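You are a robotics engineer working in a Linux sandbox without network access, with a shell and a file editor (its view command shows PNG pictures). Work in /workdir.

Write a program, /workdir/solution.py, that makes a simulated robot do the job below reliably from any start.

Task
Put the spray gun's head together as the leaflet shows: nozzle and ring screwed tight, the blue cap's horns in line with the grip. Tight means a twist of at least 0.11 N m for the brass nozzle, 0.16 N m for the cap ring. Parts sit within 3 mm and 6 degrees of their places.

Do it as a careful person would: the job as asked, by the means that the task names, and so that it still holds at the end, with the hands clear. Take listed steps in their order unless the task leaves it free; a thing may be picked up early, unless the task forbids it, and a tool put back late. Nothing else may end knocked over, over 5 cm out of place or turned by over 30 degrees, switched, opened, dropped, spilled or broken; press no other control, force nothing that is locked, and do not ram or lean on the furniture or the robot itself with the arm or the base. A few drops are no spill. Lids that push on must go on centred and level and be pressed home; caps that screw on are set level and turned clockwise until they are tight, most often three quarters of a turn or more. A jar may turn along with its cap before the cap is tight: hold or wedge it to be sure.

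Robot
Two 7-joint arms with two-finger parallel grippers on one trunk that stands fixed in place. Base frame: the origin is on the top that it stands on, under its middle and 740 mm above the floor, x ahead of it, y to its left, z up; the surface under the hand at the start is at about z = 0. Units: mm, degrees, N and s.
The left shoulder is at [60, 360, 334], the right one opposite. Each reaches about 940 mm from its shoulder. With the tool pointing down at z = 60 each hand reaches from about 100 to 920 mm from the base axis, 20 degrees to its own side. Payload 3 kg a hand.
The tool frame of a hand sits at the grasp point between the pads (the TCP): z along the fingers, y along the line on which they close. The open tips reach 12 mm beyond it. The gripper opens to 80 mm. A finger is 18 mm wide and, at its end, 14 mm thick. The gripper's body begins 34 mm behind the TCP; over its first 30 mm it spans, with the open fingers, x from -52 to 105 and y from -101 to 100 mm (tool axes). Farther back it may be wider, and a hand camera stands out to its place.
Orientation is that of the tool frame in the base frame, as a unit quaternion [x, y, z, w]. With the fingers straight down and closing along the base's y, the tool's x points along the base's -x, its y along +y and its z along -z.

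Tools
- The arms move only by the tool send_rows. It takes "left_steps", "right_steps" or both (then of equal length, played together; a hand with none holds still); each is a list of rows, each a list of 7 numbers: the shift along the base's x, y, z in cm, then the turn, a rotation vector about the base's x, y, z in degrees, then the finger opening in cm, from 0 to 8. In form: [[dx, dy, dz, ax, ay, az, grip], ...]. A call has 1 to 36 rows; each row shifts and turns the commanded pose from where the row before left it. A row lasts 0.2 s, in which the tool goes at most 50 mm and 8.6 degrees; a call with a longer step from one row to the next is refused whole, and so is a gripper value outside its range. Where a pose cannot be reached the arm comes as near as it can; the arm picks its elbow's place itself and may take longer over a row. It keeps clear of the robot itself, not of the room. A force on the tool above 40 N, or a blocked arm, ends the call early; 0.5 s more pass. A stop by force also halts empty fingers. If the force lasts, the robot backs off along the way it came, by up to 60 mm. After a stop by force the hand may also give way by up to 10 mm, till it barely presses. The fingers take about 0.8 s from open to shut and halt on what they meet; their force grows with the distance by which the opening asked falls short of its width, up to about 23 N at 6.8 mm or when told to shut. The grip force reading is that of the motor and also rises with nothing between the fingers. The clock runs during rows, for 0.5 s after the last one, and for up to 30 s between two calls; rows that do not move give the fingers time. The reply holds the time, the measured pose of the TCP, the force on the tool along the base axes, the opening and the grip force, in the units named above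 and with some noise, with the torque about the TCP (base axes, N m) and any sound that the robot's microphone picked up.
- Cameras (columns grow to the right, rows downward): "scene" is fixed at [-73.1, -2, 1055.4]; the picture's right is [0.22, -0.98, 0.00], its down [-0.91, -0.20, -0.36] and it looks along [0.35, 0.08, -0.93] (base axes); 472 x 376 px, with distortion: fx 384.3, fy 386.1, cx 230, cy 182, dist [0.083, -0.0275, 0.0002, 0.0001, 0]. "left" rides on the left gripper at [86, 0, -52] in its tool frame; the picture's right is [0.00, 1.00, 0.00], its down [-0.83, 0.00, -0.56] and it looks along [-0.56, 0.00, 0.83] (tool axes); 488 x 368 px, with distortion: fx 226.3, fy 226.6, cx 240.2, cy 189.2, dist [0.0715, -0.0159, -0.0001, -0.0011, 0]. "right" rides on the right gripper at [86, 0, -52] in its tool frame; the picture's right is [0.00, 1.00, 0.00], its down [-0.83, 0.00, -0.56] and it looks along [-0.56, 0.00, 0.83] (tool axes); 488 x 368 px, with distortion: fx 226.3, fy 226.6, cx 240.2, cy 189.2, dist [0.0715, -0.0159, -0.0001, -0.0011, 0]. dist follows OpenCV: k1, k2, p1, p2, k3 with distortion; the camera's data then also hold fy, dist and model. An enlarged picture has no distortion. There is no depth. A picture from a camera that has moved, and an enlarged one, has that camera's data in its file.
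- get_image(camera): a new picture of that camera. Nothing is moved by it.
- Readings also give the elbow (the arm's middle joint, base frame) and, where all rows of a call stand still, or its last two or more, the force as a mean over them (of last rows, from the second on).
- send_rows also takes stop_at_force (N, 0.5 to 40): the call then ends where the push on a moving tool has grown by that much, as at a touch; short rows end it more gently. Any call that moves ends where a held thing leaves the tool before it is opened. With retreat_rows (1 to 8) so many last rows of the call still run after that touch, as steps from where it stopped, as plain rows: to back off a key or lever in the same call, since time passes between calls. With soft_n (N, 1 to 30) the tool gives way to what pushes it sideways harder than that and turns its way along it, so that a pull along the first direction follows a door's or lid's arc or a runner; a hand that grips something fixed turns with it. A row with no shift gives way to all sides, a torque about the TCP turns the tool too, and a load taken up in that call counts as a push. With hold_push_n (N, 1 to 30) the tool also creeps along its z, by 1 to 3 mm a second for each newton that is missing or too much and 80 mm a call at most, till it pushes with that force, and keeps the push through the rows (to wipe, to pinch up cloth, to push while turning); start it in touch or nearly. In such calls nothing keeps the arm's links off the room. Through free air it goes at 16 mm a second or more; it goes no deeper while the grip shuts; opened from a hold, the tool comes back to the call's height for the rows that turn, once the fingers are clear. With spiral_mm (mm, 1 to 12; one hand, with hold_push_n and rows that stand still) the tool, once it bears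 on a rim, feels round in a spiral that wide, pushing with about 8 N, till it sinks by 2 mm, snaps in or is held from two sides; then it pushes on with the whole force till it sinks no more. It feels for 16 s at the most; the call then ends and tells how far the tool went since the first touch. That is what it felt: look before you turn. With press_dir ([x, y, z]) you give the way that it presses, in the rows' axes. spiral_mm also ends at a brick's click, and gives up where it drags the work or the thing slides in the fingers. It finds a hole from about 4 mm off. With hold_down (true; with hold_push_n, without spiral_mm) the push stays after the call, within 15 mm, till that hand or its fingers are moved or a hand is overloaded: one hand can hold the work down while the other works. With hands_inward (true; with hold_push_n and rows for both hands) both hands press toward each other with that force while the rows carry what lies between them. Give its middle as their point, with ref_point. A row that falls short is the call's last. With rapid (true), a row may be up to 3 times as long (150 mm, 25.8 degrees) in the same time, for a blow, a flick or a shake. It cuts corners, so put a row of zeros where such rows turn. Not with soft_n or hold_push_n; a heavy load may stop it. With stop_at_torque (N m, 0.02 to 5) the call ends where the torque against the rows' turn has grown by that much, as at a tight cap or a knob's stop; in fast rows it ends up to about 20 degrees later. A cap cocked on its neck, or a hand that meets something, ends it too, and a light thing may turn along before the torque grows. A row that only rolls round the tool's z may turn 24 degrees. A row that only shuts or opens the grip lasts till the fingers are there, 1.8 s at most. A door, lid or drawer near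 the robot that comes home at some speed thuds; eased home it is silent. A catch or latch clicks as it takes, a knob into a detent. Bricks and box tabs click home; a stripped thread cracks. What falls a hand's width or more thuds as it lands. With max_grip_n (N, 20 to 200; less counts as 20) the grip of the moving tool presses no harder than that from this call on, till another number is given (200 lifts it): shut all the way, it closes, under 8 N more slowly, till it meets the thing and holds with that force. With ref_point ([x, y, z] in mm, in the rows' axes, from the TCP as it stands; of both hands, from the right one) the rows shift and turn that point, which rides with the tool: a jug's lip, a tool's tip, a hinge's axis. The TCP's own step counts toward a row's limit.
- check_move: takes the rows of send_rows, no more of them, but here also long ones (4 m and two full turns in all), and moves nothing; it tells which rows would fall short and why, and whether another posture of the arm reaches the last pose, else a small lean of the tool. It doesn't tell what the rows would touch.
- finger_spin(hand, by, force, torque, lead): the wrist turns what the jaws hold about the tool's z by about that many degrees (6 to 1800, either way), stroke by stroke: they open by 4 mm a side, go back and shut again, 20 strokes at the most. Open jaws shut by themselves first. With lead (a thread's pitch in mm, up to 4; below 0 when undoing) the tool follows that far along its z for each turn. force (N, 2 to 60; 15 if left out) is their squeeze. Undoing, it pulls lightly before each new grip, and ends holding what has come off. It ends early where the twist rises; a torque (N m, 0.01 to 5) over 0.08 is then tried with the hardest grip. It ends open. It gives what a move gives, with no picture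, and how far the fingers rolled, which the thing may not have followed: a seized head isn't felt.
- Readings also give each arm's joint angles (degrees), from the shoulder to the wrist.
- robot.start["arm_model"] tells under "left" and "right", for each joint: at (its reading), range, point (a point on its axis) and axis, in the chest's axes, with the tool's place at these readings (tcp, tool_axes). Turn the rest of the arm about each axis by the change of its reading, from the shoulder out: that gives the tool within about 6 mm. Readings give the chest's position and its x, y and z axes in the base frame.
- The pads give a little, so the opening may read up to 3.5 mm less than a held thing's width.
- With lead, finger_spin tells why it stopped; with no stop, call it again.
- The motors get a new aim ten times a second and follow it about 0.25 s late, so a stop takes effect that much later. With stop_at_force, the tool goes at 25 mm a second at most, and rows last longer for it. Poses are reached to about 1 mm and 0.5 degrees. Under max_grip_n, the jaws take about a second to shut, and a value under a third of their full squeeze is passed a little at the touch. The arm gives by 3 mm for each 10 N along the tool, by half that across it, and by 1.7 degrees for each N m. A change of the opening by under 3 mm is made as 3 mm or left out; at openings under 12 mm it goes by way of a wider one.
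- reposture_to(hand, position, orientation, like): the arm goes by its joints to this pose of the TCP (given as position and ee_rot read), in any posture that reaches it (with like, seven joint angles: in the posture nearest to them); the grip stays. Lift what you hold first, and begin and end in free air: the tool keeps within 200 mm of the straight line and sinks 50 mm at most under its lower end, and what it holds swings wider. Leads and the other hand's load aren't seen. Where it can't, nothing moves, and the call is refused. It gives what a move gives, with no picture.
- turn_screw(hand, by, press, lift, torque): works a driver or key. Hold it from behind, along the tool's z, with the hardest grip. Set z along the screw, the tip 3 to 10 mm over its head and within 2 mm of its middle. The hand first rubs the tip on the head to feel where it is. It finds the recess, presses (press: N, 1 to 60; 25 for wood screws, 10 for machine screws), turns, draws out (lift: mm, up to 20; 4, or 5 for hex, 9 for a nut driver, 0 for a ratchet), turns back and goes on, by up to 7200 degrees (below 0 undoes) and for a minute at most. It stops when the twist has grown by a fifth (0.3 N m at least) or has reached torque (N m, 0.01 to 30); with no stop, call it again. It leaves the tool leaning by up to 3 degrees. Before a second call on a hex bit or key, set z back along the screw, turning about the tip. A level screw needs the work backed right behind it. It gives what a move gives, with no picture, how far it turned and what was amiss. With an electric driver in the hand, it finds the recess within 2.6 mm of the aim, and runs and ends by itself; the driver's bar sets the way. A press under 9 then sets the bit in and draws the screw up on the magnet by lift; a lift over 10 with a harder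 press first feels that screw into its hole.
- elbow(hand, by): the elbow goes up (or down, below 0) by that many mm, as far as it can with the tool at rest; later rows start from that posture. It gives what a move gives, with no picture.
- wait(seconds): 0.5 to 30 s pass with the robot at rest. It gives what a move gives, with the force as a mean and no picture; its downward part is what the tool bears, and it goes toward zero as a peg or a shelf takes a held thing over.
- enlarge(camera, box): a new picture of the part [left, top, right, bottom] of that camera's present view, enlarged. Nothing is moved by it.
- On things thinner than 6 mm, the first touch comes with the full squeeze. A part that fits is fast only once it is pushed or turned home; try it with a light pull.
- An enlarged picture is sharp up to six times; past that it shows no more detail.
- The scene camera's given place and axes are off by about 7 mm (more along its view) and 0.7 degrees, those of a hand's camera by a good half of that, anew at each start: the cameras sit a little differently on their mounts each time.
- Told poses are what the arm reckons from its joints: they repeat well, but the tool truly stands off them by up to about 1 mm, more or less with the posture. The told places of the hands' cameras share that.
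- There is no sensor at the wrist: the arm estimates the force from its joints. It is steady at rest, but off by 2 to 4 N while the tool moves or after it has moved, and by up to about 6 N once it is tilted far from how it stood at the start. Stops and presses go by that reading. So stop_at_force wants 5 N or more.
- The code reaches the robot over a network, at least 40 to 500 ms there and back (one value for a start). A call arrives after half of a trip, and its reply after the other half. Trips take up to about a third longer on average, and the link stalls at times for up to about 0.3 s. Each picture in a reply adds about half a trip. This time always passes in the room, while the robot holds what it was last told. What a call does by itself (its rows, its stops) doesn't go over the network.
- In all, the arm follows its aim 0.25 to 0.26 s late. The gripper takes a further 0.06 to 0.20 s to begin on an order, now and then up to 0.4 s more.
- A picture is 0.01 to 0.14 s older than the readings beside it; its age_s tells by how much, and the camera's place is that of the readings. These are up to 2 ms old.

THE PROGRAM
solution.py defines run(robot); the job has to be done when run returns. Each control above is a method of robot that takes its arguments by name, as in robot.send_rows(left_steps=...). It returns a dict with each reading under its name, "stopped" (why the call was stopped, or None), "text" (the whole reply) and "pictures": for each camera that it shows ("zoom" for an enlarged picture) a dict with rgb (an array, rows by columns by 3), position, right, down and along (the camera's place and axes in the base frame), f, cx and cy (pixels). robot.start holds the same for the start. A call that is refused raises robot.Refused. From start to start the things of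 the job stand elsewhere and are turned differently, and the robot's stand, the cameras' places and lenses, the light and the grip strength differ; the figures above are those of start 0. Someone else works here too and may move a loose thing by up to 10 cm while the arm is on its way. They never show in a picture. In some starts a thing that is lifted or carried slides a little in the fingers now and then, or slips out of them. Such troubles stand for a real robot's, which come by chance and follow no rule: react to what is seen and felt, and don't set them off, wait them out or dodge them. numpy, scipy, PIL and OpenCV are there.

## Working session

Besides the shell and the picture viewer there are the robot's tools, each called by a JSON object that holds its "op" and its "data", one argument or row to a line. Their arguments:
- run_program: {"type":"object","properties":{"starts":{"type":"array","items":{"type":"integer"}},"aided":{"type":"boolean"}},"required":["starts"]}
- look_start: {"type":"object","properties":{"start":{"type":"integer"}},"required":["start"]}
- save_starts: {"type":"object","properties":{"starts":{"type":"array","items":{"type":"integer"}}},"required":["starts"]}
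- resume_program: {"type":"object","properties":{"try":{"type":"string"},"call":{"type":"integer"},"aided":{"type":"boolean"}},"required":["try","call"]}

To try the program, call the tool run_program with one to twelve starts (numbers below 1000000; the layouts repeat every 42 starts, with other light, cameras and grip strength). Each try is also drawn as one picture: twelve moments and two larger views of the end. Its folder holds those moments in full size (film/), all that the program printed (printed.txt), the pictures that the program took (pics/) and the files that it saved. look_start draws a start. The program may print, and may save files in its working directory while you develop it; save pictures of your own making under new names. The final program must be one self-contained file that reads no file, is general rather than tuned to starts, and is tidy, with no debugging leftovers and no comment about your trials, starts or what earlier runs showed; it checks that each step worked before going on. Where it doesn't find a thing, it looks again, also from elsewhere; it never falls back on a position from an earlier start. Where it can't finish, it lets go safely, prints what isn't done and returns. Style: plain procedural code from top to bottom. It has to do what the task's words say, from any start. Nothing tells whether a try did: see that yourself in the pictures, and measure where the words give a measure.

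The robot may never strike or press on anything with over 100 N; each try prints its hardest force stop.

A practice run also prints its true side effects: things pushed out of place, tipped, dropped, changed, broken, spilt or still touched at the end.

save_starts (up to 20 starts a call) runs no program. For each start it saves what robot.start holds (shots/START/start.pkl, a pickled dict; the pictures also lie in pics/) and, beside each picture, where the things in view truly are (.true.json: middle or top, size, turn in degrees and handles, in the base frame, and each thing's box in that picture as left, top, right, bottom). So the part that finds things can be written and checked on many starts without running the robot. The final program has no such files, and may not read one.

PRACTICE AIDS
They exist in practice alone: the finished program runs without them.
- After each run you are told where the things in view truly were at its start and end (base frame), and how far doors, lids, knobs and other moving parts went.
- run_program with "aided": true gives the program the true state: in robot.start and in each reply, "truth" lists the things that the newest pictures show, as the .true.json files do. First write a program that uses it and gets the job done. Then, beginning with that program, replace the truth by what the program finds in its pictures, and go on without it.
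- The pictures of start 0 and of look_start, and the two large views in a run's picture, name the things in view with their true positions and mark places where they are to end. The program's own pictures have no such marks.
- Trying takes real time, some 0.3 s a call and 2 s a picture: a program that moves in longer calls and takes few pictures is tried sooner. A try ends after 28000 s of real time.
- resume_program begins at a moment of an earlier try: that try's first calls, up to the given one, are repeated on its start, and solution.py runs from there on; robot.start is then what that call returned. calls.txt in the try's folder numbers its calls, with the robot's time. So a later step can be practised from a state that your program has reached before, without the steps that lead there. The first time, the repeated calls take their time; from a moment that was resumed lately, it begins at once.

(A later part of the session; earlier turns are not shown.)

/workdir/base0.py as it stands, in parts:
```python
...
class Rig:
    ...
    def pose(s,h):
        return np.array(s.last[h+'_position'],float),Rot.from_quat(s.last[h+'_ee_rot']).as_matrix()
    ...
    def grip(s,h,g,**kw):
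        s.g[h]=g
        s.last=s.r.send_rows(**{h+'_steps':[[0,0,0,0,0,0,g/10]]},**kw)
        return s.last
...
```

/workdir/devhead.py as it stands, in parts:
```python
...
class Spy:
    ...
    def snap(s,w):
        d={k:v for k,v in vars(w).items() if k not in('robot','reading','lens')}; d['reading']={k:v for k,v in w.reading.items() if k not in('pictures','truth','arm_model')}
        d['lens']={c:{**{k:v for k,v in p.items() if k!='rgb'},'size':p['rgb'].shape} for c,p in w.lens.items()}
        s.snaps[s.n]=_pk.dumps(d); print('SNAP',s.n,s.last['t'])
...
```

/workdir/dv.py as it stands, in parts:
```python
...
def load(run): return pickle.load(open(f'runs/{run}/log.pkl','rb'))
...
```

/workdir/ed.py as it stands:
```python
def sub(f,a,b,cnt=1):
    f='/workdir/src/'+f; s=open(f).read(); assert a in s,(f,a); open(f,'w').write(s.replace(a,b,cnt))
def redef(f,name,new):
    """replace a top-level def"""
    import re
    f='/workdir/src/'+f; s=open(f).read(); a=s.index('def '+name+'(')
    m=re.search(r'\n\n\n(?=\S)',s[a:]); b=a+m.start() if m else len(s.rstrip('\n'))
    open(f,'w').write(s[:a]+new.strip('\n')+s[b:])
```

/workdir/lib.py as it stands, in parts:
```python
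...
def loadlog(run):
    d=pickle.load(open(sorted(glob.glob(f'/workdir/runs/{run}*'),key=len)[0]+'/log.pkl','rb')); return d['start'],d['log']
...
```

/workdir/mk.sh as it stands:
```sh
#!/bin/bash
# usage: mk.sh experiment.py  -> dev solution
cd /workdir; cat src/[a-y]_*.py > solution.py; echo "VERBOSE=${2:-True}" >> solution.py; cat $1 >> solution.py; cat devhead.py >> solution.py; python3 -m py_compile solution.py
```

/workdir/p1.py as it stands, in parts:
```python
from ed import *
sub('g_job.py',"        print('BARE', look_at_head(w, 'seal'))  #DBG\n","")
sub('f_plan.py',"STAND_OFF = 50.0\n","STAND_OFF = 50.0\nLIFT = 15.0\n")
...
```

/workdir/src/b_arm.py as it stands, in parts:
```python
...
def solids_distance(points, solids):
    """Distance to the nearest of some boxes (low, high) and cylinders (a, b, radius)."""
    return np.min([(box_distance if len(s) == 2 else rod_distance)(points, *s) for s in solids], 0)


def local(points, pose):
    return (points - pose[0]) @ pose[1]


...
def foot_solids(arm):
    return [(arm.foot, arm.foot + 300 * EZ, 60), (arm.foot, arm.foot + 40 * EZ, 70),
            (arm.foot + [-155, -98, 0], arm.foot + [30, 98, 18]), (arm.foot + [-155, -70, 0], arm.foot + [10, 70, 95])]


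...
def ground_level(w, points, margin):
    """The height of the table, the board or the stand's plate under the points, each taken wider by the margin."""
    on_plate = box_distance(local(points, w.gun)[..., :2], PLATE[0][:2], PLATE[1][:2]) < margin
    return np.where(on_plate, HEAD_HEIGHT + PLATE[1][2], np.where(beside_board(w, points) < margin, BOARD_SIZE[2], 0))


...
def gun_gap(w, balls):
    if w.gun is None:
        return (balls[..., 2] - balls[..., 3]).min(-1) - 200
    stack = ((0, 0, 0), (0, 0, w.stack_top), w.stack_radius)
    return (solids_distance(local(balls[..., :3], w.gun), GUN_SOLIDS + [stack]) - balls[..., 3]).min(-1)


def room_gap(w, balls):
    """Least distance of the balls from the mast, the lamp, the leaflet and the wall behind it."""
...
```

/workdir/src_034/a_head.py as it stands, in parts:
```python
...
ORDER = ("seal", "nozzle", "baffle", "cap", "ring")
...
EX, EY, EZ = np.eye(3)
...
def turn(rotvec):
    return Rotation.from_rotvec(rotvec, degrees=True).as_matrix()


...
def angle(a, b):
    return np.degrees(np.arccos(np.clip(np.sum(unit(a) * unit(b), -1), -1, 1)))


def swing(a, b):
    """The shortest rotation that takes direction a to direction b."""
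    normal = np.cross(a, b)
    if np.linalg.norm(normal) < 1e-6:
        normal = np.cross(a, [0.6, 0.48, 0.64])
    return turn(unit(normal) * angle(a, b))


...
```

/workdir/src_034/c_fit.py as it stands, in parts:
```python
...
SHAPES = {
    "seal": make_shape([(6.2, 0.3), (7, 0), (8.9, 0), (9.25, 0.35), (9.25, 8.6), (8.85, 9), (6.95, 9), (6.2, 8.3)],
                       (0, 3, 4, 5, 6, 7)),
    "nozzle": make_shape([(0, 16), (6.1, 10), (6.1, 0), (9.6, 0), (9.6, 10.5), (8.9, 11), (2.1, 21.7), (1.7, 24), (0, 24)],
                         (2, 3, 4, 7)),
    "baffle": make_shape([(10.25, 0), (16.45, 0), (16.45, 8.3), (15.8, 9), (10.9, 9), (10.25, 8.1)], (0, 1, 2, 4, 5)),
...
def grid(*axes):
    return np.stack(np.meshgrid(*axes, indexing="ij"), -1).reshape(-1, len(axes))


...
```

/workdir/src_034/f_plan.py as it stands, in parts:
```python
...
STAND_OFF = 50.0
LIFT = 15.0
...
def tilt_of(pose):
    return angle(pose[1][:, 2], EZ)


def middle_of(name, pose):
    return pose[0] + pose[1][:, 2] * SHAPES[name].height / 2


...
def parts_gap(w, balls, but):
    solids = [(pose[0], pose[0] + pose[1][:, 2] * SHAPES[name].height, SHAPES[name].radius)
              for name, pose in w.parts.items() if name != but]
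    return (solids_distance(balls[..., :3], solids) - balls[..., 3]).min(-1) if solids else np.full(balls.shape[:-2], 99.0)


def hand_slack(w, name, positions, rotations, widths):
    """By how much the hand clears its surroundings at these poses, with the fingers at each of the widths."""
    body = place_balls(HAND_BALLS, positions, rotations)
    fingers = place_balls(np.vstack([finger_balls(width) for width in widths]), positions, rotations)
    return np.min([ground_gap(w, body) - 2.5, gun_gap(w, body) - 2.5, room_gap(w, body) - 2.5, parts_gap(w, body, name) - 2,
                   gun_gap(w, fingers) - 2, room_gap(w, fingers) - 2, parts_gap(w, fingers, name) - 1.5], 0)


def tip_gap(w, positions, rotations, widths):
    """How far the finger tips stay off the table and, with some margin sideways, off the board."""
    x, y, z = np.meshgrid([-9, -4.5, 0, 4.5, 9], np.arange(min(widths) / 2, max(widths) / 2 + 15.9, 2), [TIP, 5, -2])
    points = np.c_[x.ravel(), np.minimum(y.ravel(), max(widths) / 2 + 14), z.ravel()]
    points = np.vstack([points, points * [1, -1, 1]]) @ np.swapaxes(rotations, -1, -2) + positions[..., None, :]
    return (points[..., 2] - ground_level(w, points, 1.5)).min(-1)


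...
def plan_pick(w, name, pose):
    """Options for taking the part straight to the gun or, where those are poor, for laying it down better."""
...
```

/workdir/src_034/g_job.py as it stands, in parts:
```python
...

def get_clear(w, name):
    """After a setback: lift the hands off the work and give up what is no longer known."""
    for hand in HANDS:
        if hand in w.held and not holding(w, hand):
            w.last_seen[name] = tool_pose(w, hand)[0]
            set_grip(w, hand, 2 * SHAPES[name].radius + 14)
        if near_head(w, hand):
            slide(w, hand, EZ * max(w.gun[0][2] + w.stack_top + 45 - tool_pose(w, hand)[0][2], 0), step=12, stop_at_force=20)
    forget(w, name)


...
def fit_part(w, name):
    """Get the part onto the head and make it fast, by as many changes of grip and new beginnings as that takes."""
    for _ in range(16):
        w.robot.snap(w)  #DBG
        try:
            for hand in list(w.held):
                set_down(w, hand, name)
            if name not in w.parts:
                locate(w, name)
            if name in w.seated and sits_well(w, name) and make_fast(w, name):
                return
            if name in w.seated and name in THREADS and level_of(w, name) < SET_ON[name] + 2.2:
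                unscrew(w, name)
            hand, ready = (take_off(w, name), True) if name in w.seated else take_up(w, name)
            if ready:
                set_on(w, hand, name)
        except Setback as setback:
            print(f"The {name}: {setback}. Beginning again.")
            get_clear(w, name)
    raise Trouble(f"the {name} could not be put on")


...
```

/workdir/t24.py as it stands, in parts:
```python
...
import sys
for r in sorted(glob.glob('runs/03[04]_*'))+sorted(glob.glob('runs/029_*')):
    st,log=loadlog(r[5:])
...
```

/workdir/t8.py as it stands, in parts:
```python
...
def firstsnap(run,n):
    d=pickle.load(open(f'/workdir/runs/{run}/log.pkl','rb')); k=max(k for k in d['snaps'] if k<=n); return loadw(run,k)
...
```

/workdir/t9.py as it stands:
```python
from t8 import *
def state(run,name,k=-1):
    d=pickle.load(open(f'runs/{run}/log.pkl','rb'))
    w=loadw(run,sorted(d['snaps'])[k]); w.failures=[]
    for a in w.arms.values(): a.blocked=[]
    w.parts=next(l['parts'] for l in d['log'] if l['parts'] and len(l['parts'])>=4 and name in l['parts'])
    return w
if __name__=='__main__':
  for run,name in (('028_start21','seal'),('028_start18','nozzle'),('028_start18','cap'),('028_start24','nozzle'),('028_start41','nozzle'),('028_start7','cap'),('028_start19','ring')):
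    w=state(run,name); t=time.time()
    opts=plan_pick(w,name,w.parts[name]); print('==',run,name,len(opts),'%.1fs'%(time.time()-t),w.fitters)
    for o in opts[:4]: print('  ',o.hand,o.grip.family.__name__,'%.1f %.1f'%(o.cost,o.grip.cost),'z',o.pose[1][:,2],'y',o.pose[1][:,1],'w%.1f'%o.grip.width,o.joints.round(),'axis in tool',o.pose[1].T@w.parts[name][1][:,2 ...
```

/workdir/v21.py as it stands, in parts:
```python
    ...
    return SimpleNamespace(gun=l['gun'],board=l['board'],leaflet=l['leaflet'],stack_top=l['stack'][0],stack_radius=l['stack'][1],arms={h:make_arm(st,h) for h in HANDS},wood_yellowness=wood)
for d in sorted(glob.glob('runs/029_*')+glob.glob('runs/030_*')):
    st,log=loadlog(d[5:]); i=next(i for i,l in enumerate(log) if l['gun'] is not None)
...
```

```bash
cd /workdir && cat > /tmp/p.py <<'E'
import sys; sys.path.insert(0,'/workdir')
from ed import *
redef('f_plan.py','find_grips','''
def roomiest(w, name, positions, tool, widths, costs):
    """The best of these places for the TCP, by their costs and the room round the hand on its way: place and cost."""
    def slack_at(some):
        way = positions[some, None] + grid([0, LIFT], np.linspace(0, STAND_OFF, 3)) @ [EZ, -tool[:, 2]]
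        return hand_slack(w, name, way, tool, widths).min(1)

    some = np.array([costs.argmin()])
    slack = slack_at(some)
    if -14 < slack[0] < 3.5:
        sideways = tool @ (turn(np.outer(range(0, 360, 45), EY)) @ EX).T
        some = np.unique(np.r_[some, (costs[:, None] - positions @ sideways).argmin(0)])
        slack = slack_at(some)
    costs = np.where(slack > 0, costs[some] + 1.5 * np.maximum(1 - slack / 11, 0) + 6 * np.maximum(1 - slack / 3.5, 0), np.inf)
    return positions[some[costs.argmin()]], costs.min()


def find_grips(w, name, pose, family):
    """Those grips of a family that touch nothing else, cheapest first."""
    grips = []
    for tool, origins, costs, width in family(name, pose):
        positions = pose[0] - origins @ tool.T
        for play, extra in ((14, 0.0), (8, 0.7)):
            widths = (width - 1, width + play)
            gap = tip_gap(w, positions, tool, widths)
            keep = (gap > 1.0) & (costs < 25)
            if keep.any():
                position, cost = roomiest(w, name, positions[keep], tool, widths, (costs + 0.5 * np.clip(2 - gap, 0, 1))[keep])
                if np.isfinite(cost):
                    grips.append(SimpleNamespace(pose=(position, tool), width=width, opening=width + play, family=family,
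                                                 cost=cost + extra + (angle(tool[:, 2], -EZ) / 45) ** 2))
                    break
    return sorted(grips, key=lambda grip: grip.cost)
''')
E
python3 /tmp/p.py; cat > t26.py <<'E'
from t9 import *
cases=[(firstsnap('034_start25',203),'ring'),(state('028_start21','seal'),'seal'),(firstsnap('034_start21',37),'seal'),(firstsnap('029_start4',227),'ring'),(firstsnap('029_start41',187),'ring'),(state('028_start18','nozzle'),'nozzle'),(state('028_start18','cap'),'cap'),(state('028_start7','cap'),'cap')]
st,log=loadlog('034_start21'); cases[2][0].parts=log[-1]['parts'] if 'seal' in log[-1]['parts'] else [l['parts'] for l in log if l['parts'] and 'seal' in l['parts']][-1]
for w,name in cases:
    w.failures=[]
    if name not in w.parts: print('no',name); continue
    t=time.time(); opts=plan_pick(w,name,w.parts[name]); print('==',name,middle_of(name,w.parts[name]),len(opts),'%.1fs'%(time.time()-t),w.fitters)
    for o in opts[:3]: print('  ',o.hand,o.grip.family.__name__,'%.1f %.1f'%(o.cost,o.grip.cost),'z',o.pose[1][:,2],'y',o.pose[1][:,1],'w%.1f'%o.grip.width,o.joints.round(),'axis in tool',o.pose[1].T@w.parts[name][1][:,2])
E
python3 t26.py; sed -n 1,50p runs/034_start21/dbg.txt | cut -c1-200
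```

```text
== ring [418.5  -56.91  20.54] 51 8.2s {'left': np.float64(0.8204543868053508), 'right': np.float64(0.0)}
   left turning_grips 17.2 3.6 z [-0.44  0.12 -0.89] y [ 0.26  0.97 -0.  ] w44.4 [ 42.  37.   2. 103.  13.  64.  22.] axis in tool [ 0.45  0.   -0.89]
   left turning_grips 17.4 3.6 z [-0.44  0.12 -0.89] y [ 0.26  0.97 -0.  ] w44.4 [ 26.  39.  21. 103.   0.  63.  30.] axis in tool [ 0.45  0.   -0.89]
   left turning_grips 17.7 3.6 z [-0.44  0.12 -0.89] y [ 0.26  0.97 -0.  ] w44.4 [ 58.  38. -15. 102.  24.  67.  14.] axis in tool [ 0.45  0.   -0.89]
== seal [210.88 329.72   9.87] 1 8.8s {'left': np.float64(3.8735535765619833), 'right': np.float64(0.0)}
   right turning_grips 51.9 5.8 z [-0.31 -0.23 -0.92] y [ 0.19 -0.97  0.18] w18.6 [  53.   73.   42.   52.  -26.   83. -106.] axis in tool [-0.89  0.   -0.45]
== seal [166.91 386.19   6.25] 0 12.7s {'left': np.float64(3.8805157380090582), 'right': np.float64(0.0)}
== ring [403.57  43.93  19.59] 42 9.6s {'left': np.float64(2.8394430156983717), 'right': np.float64(0.0)}
   left turning_grips 14.5 3.0 z [-0.44  0.12 -0.89] y [ 0.26  0.97 -0.  ] w44.4 [ 35.  29.   3. 118.  11.  58.  15.] axis in tool [ 0.45 -0.   -0.89]
   left turning_grips 14.9 3.0 z [-0.44  0.12 -0.89] y [ 0.26  0.97 -0.  ] w44.4 [ 51.  30. -14. 118.  20.  60.   9.] axis in tool [ 0.45 -0.   -0.89]
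   left turning_grips 14.9 3.0 z [-0.44  0.12 -0.89] y [ 0.26  0.97 -0.  ] w44.4 [ 14.  32.  25. 119.  -3.  58.  25.] axis in tool [ 0.45 -0.   -0.89]
== ring [107.73 -72.77  17.51] 11 1.5s {'left': np.float64(0.728197238637134), 'right': np.float64(0.0)}
   left seating_grips 13.8 6.7 z [ 0.27  0.07 -0.96] y [-0.68 -0.69 -0.24] w44.4 [  77.   15.   10.  143.  -39.   31. -104.] axis in tool [-0.1  -0.   -0.99]
   left seating_grips 14.4 6.7 z [ 0.27  0.07 -0.96] y [-0.68 -0.69 -0.24] w44.4 [ 54.  18.  32. 142. -48.  35. -98.] axis in tool [-0.1  -0.   -0.99]
   left seating_grips 15.2 6.7 z [ 0.27  0.07 -0.96] y [-0.68 -0.69 -0.24] w44.4 [  96.   15.   -8.  144.  -30.   28. -110.] axis in tool [-0.1  -0.   -0.99]
== nozzle [400.25  99.43  18.45] 18 3.2s {'left': np.float64(0.7785391123735302), 'right': np.float64(0.0)}
   right turning_grips 21.8 10.8 z [-0.07 -0.29 -0.96] y [ 0.97 -0.23 -0.  ] w19.2 [  34.   39.   24.  103.  -25.   59. -185.] axis in tool [ 0.95 -0.   -0.31]
   right turning_grips 22.1 10.8 z [-0.07 -0.29 -0.96] y [ 0.97 -0.23 -0.  ] w19.2 [  40.   38.   17.  104.  -20.   58. -188.] axis in tool [ 0.95 -0.   -0.31]
   right turning_grips 22.6 10.8 z [-0.07 -0.29 -0.96] y [ 0.97 -0.23 -0.  ] w19.2 [  15.   49.   47.  102.  -44.   67. -174.] axis in tool [ 0.95 -0.   -0.31]
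== cap [482.04 120.49  13.76] 221 1.9s {'left': np.float64(0.7785391123735302), 'right': np.float64(0.0)}
   right turning_grips 25.2 14.4 z [ 0.15 -0.19 -0.97] y [-0.09  0.97 -0.21] w27.0 [ 57.  39.  -4. 102. -16.  44.  59.] axis in tool [-0.97 -0.    0.23]
   right turning_grips 25.2 14.4 z [ 0.15 -0.19 -0.97] y [-0.09  0.97 -0.21] w27.0 [ 59.  39.  -8. 102. -13.  43.  57.] axis in tool [-0.97 -0.    0.23]
   right turning_grips 25.4 14.8 z [ 0.23 -0.18 -0.96] y [-0.09  0.97 -0.21] w27.0 [ 63.  38. -10. 105. -17.  39.  62.] axis in tool [-0.95 -0.    0.31]
== cap [ 302.78 -317.24   13.76] 123 1.2s {'left': np.float64(0.832177382228596), 'right': np.float64(0.0)}
   right turning_grips 17.4 3.2 z [-0.08  0.72 -0.69] y [0.99 0.11 0.  ] w27.0 [  1.  11. -19. 163.  63.  52.   6.] axis in tool [-0.76  0.   -0.65]
   right turning_grips 18.1 5.3 z [-0.24  0.7  -0.67] y [ 0.97  0.13 -0.21] w27.0 [ -4.  12. -13. 159.  50.  55.  23.] axis in tool [-0.76  0.   -0.65]
   right turning_grips 18.2 3.4 z [-0.07  0.66 -0.75] y [0.99 0.11 0.  ] w27.0 [  5.   7. -19. 166.  64.  47.   8.] axis in tool [-0.81 -0.   -0.59]
  [1] 1.6 wait r {'seconds': 1} p[521.0, -12.5, 375.6] F[0.0, -0.1, 0.0] T[0.01, 0.01, -0.01] w80.0/0.1 q[33, 4, 5, 108, 0, 69, 37]  
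  [8] 4.4 repost l  p[299.2, 560.8, 457.7] F[-0.4, 1.2, 0.3] T[0.1, 0.02, 0.01] w80.0/0.0 q[-40, -45, 0, 140, 0, 85, -40] dq0  
  [9] 6.0 repost r  p[336.6, -0.3, 452.4] F[1.8, 1.1, -0.9] T[-0.07, 0.42, -0.01] w80.0/0.0 q[34, -5, 8, 106, 22, 102, 42] dq7  
  [11] 8.1 repost r  p[386.9, 147.1, 452.0] F[0.7, 0.0, -0.2] T[-0.15, 0.02, 0.06] w80.0/0.0 q[46, 23, 4, 70, 23, 108, 52] dq3  
   recognise seal [210.9 329.7   9.9] 44 [74. 79. 98.]
   recognise nozzle [199.6 -32.2   9. ] 90 [ 73.  77. 100.]
   recognise baffle [287.2 392.6  12.4] 1 [82. 73. 99.]
   recognise cap [ 195.9 -100.3   17.9] 0 [ 79.  93. 100.]
   recognise ring [379.1 -15.6  20.6] 1 [77. 92. 99.]
SNAP 19 8.1
  [20] 31.5 repost l  p[382.4, 387.6, 538.1] F[-0.4, -0.2, 0.6] T[0.21, -0.14, -0.04] w80.0/0.0 q[-4, -40, 0, 125, 0, 95, -39] dq1  
  [21] 32.9 send_r r  p[387.0, 147.1, 452.3] F[2.0, 0.8, 0.0] T[-0.41, 0.14, 0.09] w32.2/0.1 q[46, 23, 4, 70, 23, 108, 53]  
  [22] 34.7 repost r  p[435.1, 284.3, 445.4] F[2.3, 0.2, 0.1] T[-0.3, 0.02, 0.13] w32.2/0.1 q[45, 35, 7, 61, 40, 83, 58] dq5  
  [23] 39.3 repost r  p[221.5, 343.1, 67.4] F[0.9, -0.1, 0.0] T[0.03, 0.19, 0.14] w32.2/0.2 q[54, 73, 41, 51, -26, 83, -106] dq0  
   recognise seal [209.8 306.6   8.8] 37 [26.  0. 81.]
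The seal: it is not where it was seen. Beginning again.
SNAP 24 39.3
  [25] 42.9 repost r  p[459.3, 170.4, 291.1] F[0.7, -0.1, 0.7] T[-0.08, 0.22, -0.16] w32.2/0.1 q[34, 35, 28, 76, -17, 87, -84] dq0  
  [26] 45.5 repost r  p[527.5, -141.2, 465.1] F[1.2, 0.7, 0.2] T[-0.25, 0.4, -0.04] w32.2/0.0 q[14, -2, 14, 101, -9, 91, -62] dq1  
  [27] 47.4 repost r  p[381.9, -388.6, 538.2] F[1.3, -0.4, -1.1] T[-0.03, 0.11, -0.06] w32.2/0.0 q[-4, -40, -1, 125, 0, 95, -40] dq1  
  [28] 49.5 repost l  p[280.1, 273.3, 364.7] F[1.5, -0.2, 0.5] T[0.23, 0.04, -0.07] w80.0/0.0 q[18, -37, -3, 146, 7, 102, 16] dq1  
   recognise seal [ 219.6 -136.2    9.5] 89 [15.  3. 16.]
   recognise seal [ 243.1 -142.3    9.6] 45 [8. 0. 0.]
   recognise seal [ 285.1 -142.5    9.7] 47 [9. 0. 3.]
   recognise nozzle [200.3 -32.1   9.7] 89 [ 74.  78. 100.]
   recognise baffle [287.9 392.1  13.8] 1 [67. 68. 99.]
   recognise cap [ 196.4 -100.7   18. ] 0 [ 69.  69. 100.]
   recognise ring [379.6 -15.8  21.2] 2 [71. 97. 99.]
  [37] 60.8 repost l  p[358.3, 145.6, 454.6] F[0.4, 0.6, -0.8] T[0.01, 0.09, -0.06] w80.0/0.1 q[24, -16, 3, 117, 15, 108, 27] dq2  
   recognise seal [168.1 385.1   5.5] 2 [63. 45. 99.]
   recognise nozzle [200.9 -32.4   9. ] 90 [ 69.  71. 100.]
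   recognise baffle [288.6 392.1  12.8] 1 [ 78.  73. 100.]
   recognise cap [ 197.3 -100.3   18. ] 0 [ 76.  94. 100.]
   recognise ring [380.4 -15.8  20.7] 1 [69. 88. 99.]
The seal: no hand gets at it. Beginning again.
SNAP 43 60.8
  [44] 84.7 repost l  p[248.3, 312.2, 364.9] F[-0.1, -0.3, 1.4] T[-0.06, -0.29, -0.04] w80.0/0.0 q[13, -45, -3, 152, 4, 105, 11] dq1  
   recognise seal [166.8 386.    6.3] 2 [57. 52. 99.]
   recognise nozzle [200.1 -32.2   9.8] 89 [ 71.  77. 100.]
   recognise baffle [287.8 392.3  13.4] 1 [70. 67. 99.]
   recognise cap [196.3 -99.7  19.4] 0 [ 69.  71. 100.]
   recognise ring [380.  -16.6  20.3] 1 [ 58.  85. 100.]
The seal: no hand gets at it. Beginning again.
SNAP 50 84.7
  [51] 107.2 repost l  p[247.8, 312.5, 364.9] F[-0.5, -0.7, 1.1] T[0.0, -0.29, -0.03] w80.0/0.0 q[13, -45, -3, 152, 4, 105, 11] dq1  
   recognise seal [167.  386.2   6.3] 2 [58. 53. 99.]
   recognise nozzle [200.3 -31.9   9.7] 89 [ 73.  78. 100.]
   recognise baffle [287.9 392.5  13.3] 1 [67. 67. 99.]
   recognise cap [196.5 -99.9  18.8] 0 [ 72.  72. 100.]
   recognise ring [380.1 -16.5  20.1] 1 [ 57.  86. 100.]
```

```bash
cd /workdir && cat > t27.py <<'E'
from t9 import *
import re
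for r in sorted(glob.glob('runs/02[3-9]_*'))+sorted(glob.glob('runs/03[04]_*')):
    if not os.path.exists(r+'/log.pkl'): continue
    d=pickle.load(open(r+'/log.pkl','rb')); pos={}; held=set(); gun=None; out=[]
    for l in d['log']:
        gun=l['gun'] or gun
        if l['held']: 
            for n in ORDER:
                if n not in (l['seated'] or {}): held.add(n); break
        for t in l['truth'] or []:
            n=next((n for n,k in zip(ORDER,('seal','brass','baffle','air cap','ring')) if k in t['name']),None)
            if n is None: continue
            c=np.array(t['centre'])
            if n in pos and n not in held and np.linalg.norm(c-pos[n][0])>15 and n not in (l['seated'] or {}): out.append(f"{n} {pos[n][0]}t{pos[n][1]}->{c}t{t['tilt']} d{np.linalg.norm(c-pos[n][0]):.0f} at {l['n']} gun {None if gun is None else (c-gun[0])[:2].round()}")
            pos[n]=c,t['tilt']
    if out: print(r,out)
E
python3 t27.py
```

```text
runs/023_start1 ['seal [162. 167.   5.]t0->[126. 113.   5.]t0 d65 at 26 gun [-183.  118.]']
runs/023_start7 ['seal [252. 217.  14.]t0->[318. 231.  14.]t0 d67 at 20 gun [  8. 236.]', 'seal [318. 231.  14.]t0->[341. 236.  14.]t0 d24 at 22 gun [ 31. 241.]']
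runs/025_start1 ['seal [162. 167.   5.]t0->[161. 167.  34.]t0 d29 at 31 gun [-148.  172.]', 'seal [161. 167.  34.]t0->[161. 167.   5.]t0 d29 at 35 gun [-148.  172.]', 'seal [161. 167.   5.]t0->[161. 167.  34.]t0 d29 at 40 gun [-148.  172.]', 'seal [161. 167.  34.]t0->[161. 167.   5.]t0 d29 at 44 gun [-148.  172.]', 'seal [161. 167.   5.]t0->[160. 167.  34.]t0 d29 at 49 gun [-149.  172.]', 'seal [160. 167.  34.]t0->[160. 168.   5.]t0 d29 at 53 gun [-149.  173.]', 'seal [160. 168.   5.]t0->[160. 167.  34.]t0 d29 at 58 gun [-149.  172.]', 'seal [160. 167.  34.]t0->[160. 168.   5.]t0 d29 at 62 gun [-149.  173.]']
runs/026_start0 ['baffle [347. 354.  14.]t0->[305. 348.  14.]t0 d42 at 105 gun [ 45. 251.]', 'baffle [305. 348.  14.]t0->[267. 342.  14.]t0 d38 at 111 gun [  7. 245.]']
runs/026_start1 ['nozzle [204. -85.  10.]t85->[184. -15.   9.]t90 d73 at 51 gun [-126.  -10.]']
runs/029_start18 ['nozzle [400. 101.  18.]t90->[424.  42.  18.]t90 d64 at 49 gun [113.  47.]']
runs/029_start24 ['nozzle [ 346. -309.   18.]t90->[ 355. -372.   18.]t90 d64 at 76 gun [ 97. -16.]']
runs/030_start14 ['cap [ 230. -256.   27.]t0->[ 252. -206.   27.]t0 d55 at 156 gun [ -57. -102.]']
runs/030_start8 ['seal [162. 140.   5.]t0->[150. 192.   5.]t0 d53 at 25 gun [-159.  197.]']
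runs/034_start20 ['nozzle [ 224. -271.   18.]t90->[ 271. -225.   18.]t90 d66 at 56 gun [ -39. -221.]']
runs/034_start21 ['seal [209. 330.  10.]t45->[165. 387.   5.]t0 d72 at 24 gun [-146.  242.]']
```

```bash
cd /workdir && cat > mc2.py <<'E'
from t9 import *
import sys,lib
rng=np.random.default_rng(int(sys.argv[1]))
runs=[d.split('/')[-1] for d in sorted(glob.glob('runs/029_*')+glob.glob('runs/030_*')+glob.glob('runs/034_*'))]
W={}
for r in runs:
    try: W[int(r.split('start')[1])]=state(r,'ring',0)
    except Exception as e: print('skip',r,e)
bad=[]
for it in range(int(sys.argv[2])):
    r=rng.choice(sorted(W)); w=SimpleNamespace(**vars(W[r])); w.parts=dict(w.parts)
    name=rng.choice(sorted(w.parts)); k=ORDER.index(name)
    w.parts={n:p for n,p in w.parts.items() if ORDER.index(n)>=k}
    w.stack_top,w.stack_radius=[(27,6),(27,9.3),(33,9.6),(33,16.5),(45,16.5)][k]
    p,R=w.parts[name]; a=rng.uniform(0,360); d=rng.uniform(50,88)
    R=turn(EZ*rng.uniform(-30,30))@R
    if 6<tilt_of((p,R))<60: R=swing(R[:,2],EZ)@R
    p=p+turn(EZ*a)@EX*d
    hull=p+SHAPES[name].hull@R.T
    g=ground_level(w,hull,0)
    if np.ptp(g)>0 or g.max()>10: continue
    p=p+EZ*(g.max()-hull[:,2].min()); hull=p+SHAPES[name].hull@R.T
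    b=np.c_[hull,np.zeros(len(hull))]
    if min(gun_gap(w,b),room_gap(w,b),parts_gap(w,b,name),min(solids_distance(hull,foot_solids(x)).min() for x in w.arms.values()))<8: continue
    w.parts[name]=(p,R); t=time.time()
    o=plan_pick(w,name,(p,R)); m=middle_of(name,(p,R))
    print(r,name,m.round(),'gun',local(m,w.gun)[:2].round(),'leaf',local(m,w.leaflet)[0].round(),'foot',round(min(np.linalg.norm((m-x.foot)[:2]) for x in w.arms.values())),'->',(o[0].grip.family.__name__,round(o[0].cost),len(o)) if o else 'NONE','%.0fs'%(time.time()-t),flush=True)
    if not o: bad.append((w,name)); pickle.dump(bad,open(f'bad{sys.argv[1]}.pkl','wb'))
E
export OMP_NUM_THREADS=1 OPENBLAS_NUM_THREADS=1; (timeout 560 python3 mc2.py 1 400 > mcA.txt 2>&1 &); timeout 560 python3 mc2.py 2 400 > mcB.txt 2>&1; cat mcA.txt mcB.txt | wc -l; grep -h -E "NONE|skip|Error" mcA.txt mcB.txt
```

```text
356
6 ring [ 211. -111.   20.] gun [   1. -106.] leaf -182.0 foot 291 -> NONE 11s
34 nozzle [319.  -4.  19.] gun [ 11. -99.] leaf -171.0 foot 440 -> NONE 9s
34 cap [282. -11.  27.] gun [ -26. -105.] leaf -207.0 foot 414 -> NONE 8s
29 seal [ 92. 238.   5.] gun [-167.  194.] leaf -305.0 foot 126 -> NONE 11s
31 nozzle [ 257. -138.   19.] gun [  -3. -133.] leaf -175.0 foot 296 -> NONE 7s
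21 ring [331.  37.  20.] gun [  20. -108.] leaf -165.0 foot 421 -> NONE 10s
16 ring [287.  -8.  20.] gun [ -22. -101.] leaf -210.0 foot 418 -> NONE 11s
4 seal [182. 330.   5.] gun [-126.  234.] leaf -271.0 foot 126 -> NONE 11s
30 nozzle [ 123. -257.   10.] gun [-187. -252.] leaf -343.0 foot 120 -> NONE 7s
16 ring [293.  -6.  20.] gun [-16. -99.] leaf -205.0 foot 424 -> NONE 14s
21 seal [158. 392.   4.] gun [-153.  247.] leaf -290.0 foot 103 -> NONE 11s
6 ring [ 206. -130.   20.] gun [  -4. -125.] leaf -187.0 foot 272 -> NONE 11s
31 nozzle [241. -91.  19.] gun [-19. -85.] leaf -186.0 foot 324 -> NONE 6s
35 cap [ 183. -323.   18.] gun [-128. -318.] leaf -289.0 foot 128 -> NONE 7s
16 ring [323. -11.  20.] gun [  14. -104.] leaf -178.0 foot 437 -> NONE 10s
35 cap [ 181. -339.   18.] gun [-130. -333.] leaf -290.0 foot 123 -> NONE 7s
21 seal [150. 353.   5.] gun [-161.  208.] leaf -299.0 foot 91 -> NONE 12s
31 seal [146. 288.   5.] gun [-114.  294.] leaf -234.0 foot 112 -> NONE 12s
30 nozzle [ 188. -327.   10.] gun [-122. -322.] leaf -284.0 foot 132 -> NONE 8s
31 seal [141. 281.   5.] gun [-119.  287.] leaf -239.0 foot 113 -> NONE 12s
```

```bash
cd /workdir && cat > /tmp/p.py <<'E'
import sys; sys.path.insert(0,'/workdir')
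from ed import *
sub('g_job.py','''    for _ in range(16):
        w.robot.snap(w)''','''    setbacks = []
    for _ in range(32):
        w.robot.snap(w)''')
sub('g_job.py','''            get_clear(w, name)
    raise''','''            get_clear(w, name)
            setbacks.append(str(setback))
            if setbacks.count(str(setback)) > 8:
                break
    raise''')
E
python3 /tmp/p.py; ./mk.sh e0.py False
```

```text
(no output)
```

{"op": "run_program", "data": {
  "starts": [36,37,38,39,40,25,63,68,46,53,58,44],
  "aided": true
}}

```text
start 36: the program ran to its end; ended at 783 s after 354 calls; force stops 0; side effects: none; picture: runs/035_start36/film.png
truly, at the start (base frame, mm): nozzle seal middle [223.0, 198.0, 14.0], turned -132.0 degrees; air baffle middle [376.0, 188.0, 14.0], turned -54.0 degrees; air cap middle [383.0, -254.0, 27.0], turned 12.0 degrees; brass nozzle middle [288.0, -283.0, 18.0], turned -2.0 degrees; cap ring middle [220.0, -270.0, 17.0], turned 177.0 degrees; spray gun leaflet middle [593.0, -77.0, 133.0], turned -88.0 degrees; spray gun middle [310.0, 13.0, 93.0], turned -90.0 degrees; spray gun work board middle [330.0, 0.0, 5.0], turned -90.0 degrees
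truly, at the end (base frame, mm): nozzle seal middle [309.0, -5.0, 153.0], turned -111.0 degrees; air baffle middle [309.0, -4.0, 154.0], turned -57.0 degrees; air cap middle [309.0, -5.0, 176.0], turned -89.0 degrees; brass nozzle middle [309.0, -5.0, 170.0], turned 13.0 degrees; cap ring middle [309.0, -5.0, 154.0], turned -110.0 degrees

start 37: the program ran to its end; ended at 652 s after 272 calls; force stops 0; side effects: none; picture: runs/035_start37/film.png
truly, at the start (base frame, mm): nozzle seal middle [121.0, 138.0, 5.0], turned -75.0 degrees; air baffle middle [224.0, -104.0, 14.0], turned 165.0 degrees; air cap middle [198.0, 19.0, 22.0], turned 118.0 degrees; brass nozzle middle [251.0, -205.0, 18.0], turned -25.0 degrees; cap ring middle [453.0, 30.0, 17.0], turned 81.0 degrees; spray gun leaflet middle [598.0, -109.0, 133.0], turned -88.0 degrees; spray gun middle [310.0, -37.0, 93.0], turned -90.0 degrees
truly, at the end (base frame, mm): air baffle middle [310.0, -55.0, 154.0], turned 155.0 degrees; air cap middle [310.0, -55.0, 176.0], turned -90.0 degrees; brass nozzle middle [310.0, -55.0, 170.0], turned 2.0 degrees; cap ring middle [310.0, -55.0, 154.0], turned -71.0 degrees

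start 38: the program ran to its end; ended at 593 s after 241 calls; force stops 0; side effects: none; picture: runs/035_start38/film.png
truly, at the start (base frame, mm): nozzle seal middle [133.0, 157.0, 5.0], turned -129.0 degrees; air baffle middle [253.0, 358.0, 5.0], turned -3.0 degrees; air cap middle [397.0, -148.0, 27.0], turned -77.0 degrees; brass nozzle middle [230.0, -49.0, 18.0], turned 45.0 degrees; cap ring middle [219.0, -197.0, 20.0], turned 47.0 degrees; spray gun leaflet middle [567.0, -14.0, 133.0], turned -89.0 degrees; spray gun middle [310.0, 63.0, 93.0], turned -90.0 degrees; spray gun work board middle [330.0, 50.0, 5.0], turned -90.0 degrees
truly, at the end (base frame, mm): air cap middle [309.0, 45.0, 176.0], turned -90.0 degrees; brass nozzle middle [310.0, 45.0, 170.0], turned -121.0 degrees; cap ring middle [310.0, 45.0, 154.0], turned 107.0 degrees

start 39: the program ran to its end; ended at 532 s after 196 calls; force stops 0; side effects: none; picture: runs/035_start39/film.png
truly, at the start (base frame, mm): air baffle middle [373.0, 36.0, 14.0], turned -161.0 degrees; air cap middle [225.0, -254.0, 27.0], turned -35.0 degrees; brass nozzle middle [182.0, -144.0, 18.0], turned 144.0 degrees; cap ring middle [366.0, -266.0, 20.0], turned -45.0 degrees; spray gun leaflet middle [557.0, -103.0, 133.0], turned -94.0 degrees; spray gun middle [260.0, 13.0, 93.0], turned -90.0 degrees
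truly, at the end (base frame, mm): nozzle seal middle [261.0, -5.0, 153.0], turned 35.0 degrees; air baffle middle [261.0, -5.0, 154.0], turned -124.0 degrees; air cap middle [261.0, -5.0, 176.0], turned -91.0 degrees; brass nozzle middle [261.0, -5.0, 170.0], turned 155.0 degrees; cap ring middle [261.0, -5.0, 154.0], turned -25.0 degrees

start 40: the program ran to its end; ended at 637 s after 251 calls; force stops 0; side effects: none; picture: runs/035_start40/film.png
truly, at the start (base frame, mm): nozzle seal middle [178.0, 204.0, 5.0], turned -92.0 degrees; air baffle middle [410.0, 10.0, 14.0], turned -136.0 degrees; air cap middle [417.0, -95.0, 27.0], turned -38.0 degrees; brass nozzle middle [198.0, -72.0, 9.0], turned 124.0 degrees; cap ring middle [222.0, -169.0, 20.0], turned -3.0 degrees; spray gun leaflet middle [592.0, 45.0, 133.0], turned -82.0 degrees; spray gun middle [310.0, 63.0, 93.0], turned -90.0 degrees
truly, at the end (base frame, mm): nozzle seal middle [310.0, 45.0, 153.0], turned -143.0 degrees; air baffle middle [310.0, 46.0, 154.0], turned -146.0 degrees; air cap middle [309.0, 45.0, 176.0], turned 90.0 degrees; brass nozzle middle [310.0, 45.0, 170.0], turned 174.0 degrees; cap ring middle [310.0, 45.0, 154.0], turned 39.0 degrees

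start 25: the program ran to its end; ended at 706 s after 259 calls; force stops 0; side effects: none; picture: runs/035_start25/film.png
truly, at the start (base frame, mm): air baffle middle [209.0, 266.0, 11.0], turned -27.0 degrees; air cap middle [335.0, -176.0, 27.0], turned 99.0 degrees; cap ring middle [418.0, -55.0, 20.0], turned -165.0 degrees; spray gun leaflet middle [570.0, -29.0, 133.0], turned -89.0 degrees; spray gun middle [310.0, 13.0, 93.0], turned -90.0 degrees; spray gun work board middle [330.0, 0.0, 5.0], turned -90.0 degrees
truly, at the end (base frame, mm): air baffle middle [310.0, -5.0, 154.0], turned -45.0 degrees; air cap middle [310.0, -6.0, 176.0], turned 89.0 degrees; brass nozzle middle [310.0, -5.0, 170.0], turned 138.0 degrees; cap ring middle [310.0, -5.0, 154.0], turned 94.0 degrees

start 63: the program ran to its end; ended at 605 s after 297 calls; force stops 0; side effects: none; picture: runs/035_start63/film.png
truly, at the start (base frame, mm): nozzle seal middle [209.0, 330.0, 10.0], turned -164.0 degrees; air baffle middle [286.0, 393.0, 14.0], turned 7.0 degrees; air cap middle [196.0, -100.0, 18.0], turned -84.0 degrees; brass nozzle middle [199.0, -32.0, 9.0], turned 127.0 degrees; cap ring middle [379.0, -15.0, 20.0], turned -143.0 degrees; spray gun leaflet middle [595.0, 161.0, 133.0], turned -86.0 degrees; spray gun middle [310.0, 163.0, 93.0], turned -90.0 degrees
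truly, at the end (base frame, mm): nozzle seal middle [209.0, 330.0, 10.0], turned -164.0 degrees; air baffle middle [286.0, 393.0, 14.0], turned 7.0 degrees; air cap middle [196.0, -100.0, 18.0], turned -84.0 degrees; brass nozzle middle [199.0, -32.0, 9.0], turned 127.0 degrees; cap ring middle [379.0, -15.0, 20.0], turned -143.0 degrees

start 68: the program ran to its end; ended at 532 s after 240 calls; force stops 0; side effects: none; picture: runs/035_start68/film.png
truly, at the start (base frame, mm): nozzle seal middle [226.0, 265.0, 14.0], turned -84.0 degrees; air baffle middle [376.0, 312.0, 14.0], turned 37.0 degrees; air cap middle [371.0, -80.0, 27.0], turned -144.0 degrees; brass nozzle middle [157.0, -193.0, 10.0], turned 142.0 degrees; cap ring middle [169.0, -40.0, 20.0], turned -21.0 degrees; spray gun leaflet middle [546.0, 7.0, 133.0], turned -93.0 degrees; spray gun middle [260.0, 63.0, 93.0], turned -90.0 degrees; spray gun work board middle [280.0, 50.0, 5.0], turned -90.0 degrees
truly, at the end (base frame, mm): air baffle middle [260.0, 46.0, 154.0], turned 47.0 degrees; air cap middle [260.0, 46.0, 176.0], turned -89.0 degrees; brass nozzle middle [260.0, 46.0, 170.0], turned -102.0 degrees; cap ring middle [260.0, 46.0, 154.0], turned -81.0 degrees

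start 46: the program ran to its end; ended at 571 s after 194 calls; force stops 0; side effects: none; picture: runs/035_start46/film.png
truly, at the start (base frame, mm): nozzle seal middle [202.0, 281.0, 5.0], turned -33.0 degrees; air baffle middle [212.0, 57.0, 13.0], turned -158.0 degrees; air cap middle [306.0, -129.0, 27.0], turned 154.0 degrees; brass nozzle middle [187.0, -138.0, 9.0], turned -133.0 degrees; cap ring middle [404.0, 43.0, 20.0], turned 152.0 degrees; spray gun leaflet middle [569.0, 39.0, 133.0], turned -93.0 degrees
truly, at the end (base frame, mm): air cap middle [310.0, 94.0, 176.0], turned -91.0 degrees; cap ring middle [310.0, 95.0, 154.0], turned 53.0 degrees

start 53: the program ran to its end; ended at 675 s after 281 calls; force stops 1, the hardest at 40 N; side effects: none; picture: runs/035_start53/film.png
truly, at the start (base frame, mm): nozzle seal middle [177.0, 175.0, 14.0], turned -100.0 degrees; air baffle middle [217.0, 237.0, 11.0], turned -29.0 degrees; air cap middle [293.0, -215.0, 27.0], turned 88.0 degrees; brass nozzle middle [343.0, -347.0, 9.0], turned 138.0 degrees; cap ring middle [217.0, -303.0, 20.0], turned 95.0 degrees; spray gun leaflet middle [536.0, 3.0, 133.0], turned -96.0 degrees; spray gun middle [260.0, -37.0, 93.0], turned -90.0 degrees; spray gun work board middle [280.0, -50.0, 5.0], turned -90.0 degrees
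truly, at the end (base frame, mm): nozzle seal middle [258.0, -55.0, 153.0], turned 138.0 degrees; air baffle middle [258.0, -55.0, 154.0], turned 59.0 degrees; air cap middle [258.0, -55.0, 176.0], turned 90.0 degrees; brass nozzle middle [259.0, -55.0, 170.0], turned -145.0 degrees; cap ring middle [259.0, -55.0, 154.0], turned 22.0 degrees

start 58: the program ran to its end; ended at 968 s after 570 calls; force stops 0; side effects: none; picture: runs/035_start58/film.png
truly, at the start (base frame, mm): nozzle seal middle [85.0, 193.0, 5.0], turned 112.0 degrees; air baffle middle [375.0, 406.0, 5.0], turned -29.0 degrees; air cap middle [259.0, -130.0, 27.0], turned 152.0 degrees; brass nozzle middle [219.0, 175.0, 18.0], turned -19.0 degrees; cap ring middle [302.0, -62.0, 20.0], turned -161.0 degrees; spray gun leaflet middle [617.0, 164.0, 133.0], turned -92.0 degrees; spray gun middle [310.0, 113.0, 93.0], turned -90.0 degrees; spray gun work board middle [330.0, 100.0, 5.0], turned -90.0 degrees
truly, at the end (base frame, mm): nozzle seal middle [310.0, 95.0, 154.0], turned 18.0 degrees; air baffle middle [375.0, 406.0, 5.0], turned -29.0 degrees; air cap middle [259.0, -130.0, 27.0], turned 152.0 degrees; brass nozzle middle [549.0, -43.0, 15.0], turned -85.0 degrees; cap ring middle [302.0, -62.0, 20.0], turned -161.0 degrees

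start 44: the program ran to its end; ended at 682 s after 272 calls; force stops 0; side effects: none; picture: runs/035_start44/film.png
truly, at the start (base frame, mm): nozzle seal middle [126.0, 217.0, 5.0], turned -78.0 degrees; air baffle middle [276.0, 334.0, 12.0], turned -31.0 degrees; air cap middle [150.0, -254.0, 18.0], turned -1.0 degrees; brass nozzle middle [316.0, -118.0, 18.0], turned 134.0 degrees; cap ring middle [348.0, -259.0, 11.0], turned 174.0 degrees; spray gun leaflet middle [537.0, 93.0, 133.0], turned -93.0 degrees
truly, at the end (base frame, mm): air baffle middle [259.0, 46.0, 154.0], turned 79.0 degrees; air cap middle [259.0, 45.0, 176.0], turned -91.0 degrees; brass nozzle middle [259.0, 45.0, 170.0], turned -147.0 degrees; cap ring middle [259.0, 45.0, 154.0], turned -144.0 degrees
```

```bash
cd /workdir && python3 sm.py 035 | cut -c1-2500
```

```text
25: seaR @ nozL* nozR @ s1093t s90 s90 s90 bafR* bafR @ capL @ h1.4 rinL* <201 The ring: the fingers did not get round it> rinL* rinL s1110 s12t s2t h-0.9 OK
36: <24 The seal: it is not where it was seen> seaR @ nozL* <76 The nozzle: the fingers did not get round it> nozL* nozL* nozL [127 ] stopped in row 5 (left hand): the held thing left the tool; the commanded pose is now the measured one ['sto] <128 The nozzle: it has slipped out of the fingers> nozL* nozL* [161 7] stopped in row 5 (left hand): the held thing left the tool; the commanded pose is now the measured one ['st] <162 The nozzle: it has slipped out of the fingers> nozL* <187 The nozzle: it is not where it was seen> nozL* nozL s980 s108t s2t bafR @ capL h-6.3 h0.1 rinL* rinL s1062t s2t h0.4 OK
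37: seaR @ nozL* nozL @ s1020 s80t s2t bafL @ capL [145 4] stopped in row 5 (left hand): the held thing left the tool; the commanded pose is now the measured one ['st] <146 The cap: it has slipped out of the fingers> capL* <160 The cap: the fingers did not get round it> capL* capR* capR h4.1 h-0.5 rinR @ s1060t s2t h1.1 OK
38: seaR @ nozR* nozR* nozR* (85 NOROUTE) nozR s1010 s64t s2t bafR* bafR @ capL h-0.2 rinL s1057t s17t h-0.9 OK
39: seaL @ nozL* nozL* nozL @ s1052t s22t bafL @ capL h1.1 rinL @ s940 s111t s1t h-1.1 OK
40: seaR @ nozR* nozR* nozL @ s960 s185t s2t bafL @ capL @ h2.1 h1.9 h-0.6 rinL s1047t s2t h-4.5 s-120 h-4.5 h2.4 h-0.2 s109t s1t h0.9 OK
44: <22 The seal: it is not where it was seen> seaR @ nozL* nozL* nozL s1061t s22t bafR* bafR capL* <173 The cap: the fingers did not get round it> capL* capL @ h-4.1 h3.2 h0.2 rinL s664 s395t s1t h-1.4 OK
46: seaR @ nozL* nozL @ s1083t s2t bafR @ capL h-0.9 rinR s1000 s64t s2t h-2.3 OK
53: seaR @ nozR* nozR s1070t s2t bafR* bafR !!116 <118 The baffle: the fingers did not get round it> bafR @ capL @ @ h-0.4 rinL* rinL @ s950 s115t s2t h-5.0 s-120 h-5.0 h2.6 h0.1 s89t s2t h-0.3 OK
58: seaR @ nozR* [49  stopped in row 5 (right hand): the held thing left the tool; the commanded pose is now the measured one ['sto] <50 The nozzle: it has slipped out of the fingers> nozR* [68 ] dq1 stopped (right hand): the held thing left the tool; the commanded pose is now the measured one ['heard: ] <69 The nozzle: it has slipped out of the fingers> <123 The nozzle: no hand gets at it> <178 The nozzle: no hand gets at it> <233 The nozzle: no hand gets at it> <288 The nozzle: no hand gets at it> <344 The nozzle: no hand gets at it> <399 The nozzle: no hand gets at it> <454 The nozzle: no hand gets at it> <510 The nozzle: no hand gets at it>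 <566 The nozzle: no hand gets at it> <566 Stopping: the nozzle could not be put on. Not done: nozzle, baffle, cap, ring.>
63: <11 The seal: no hand gets at it> <39 The seal: it is not where it was seen> seaL* <59 The seal: the fingers did not get round it> seaL* <81 The seal: the fingers did not get round it> <102 The seal: it is not where it was seen> <126 The seal: it is not where it was seen> <150 The seal: it is not where it was seen> <174 The seal: it is not where it was seen> seaL* <199 The seal: the fingers did not get round it> <220 The seal: it is not where it was seen> <244 The seal: it is not where it was seen> <268 The seal: it is not where it was seen> <292 The seal: it is not where it was seen> <292 Stopping: the seal could not be put on. Not done: seal, nozzle, baffle, cap, ring.>
68: <25 The seal: it is not where it was seen> seaR @ nozL* nozL s1092t s2t bafR @ capR [145 dq11 stopped (right hand): the held thing left the tool; the commanded pose is now the measured one ['heard: t] <146 The cap: it has slipped out of the fingers> capR @ h3.2 h-2.4 h0.1 (190 NOROUTE) rinL s980 s87t s1t h0.7 OK
```

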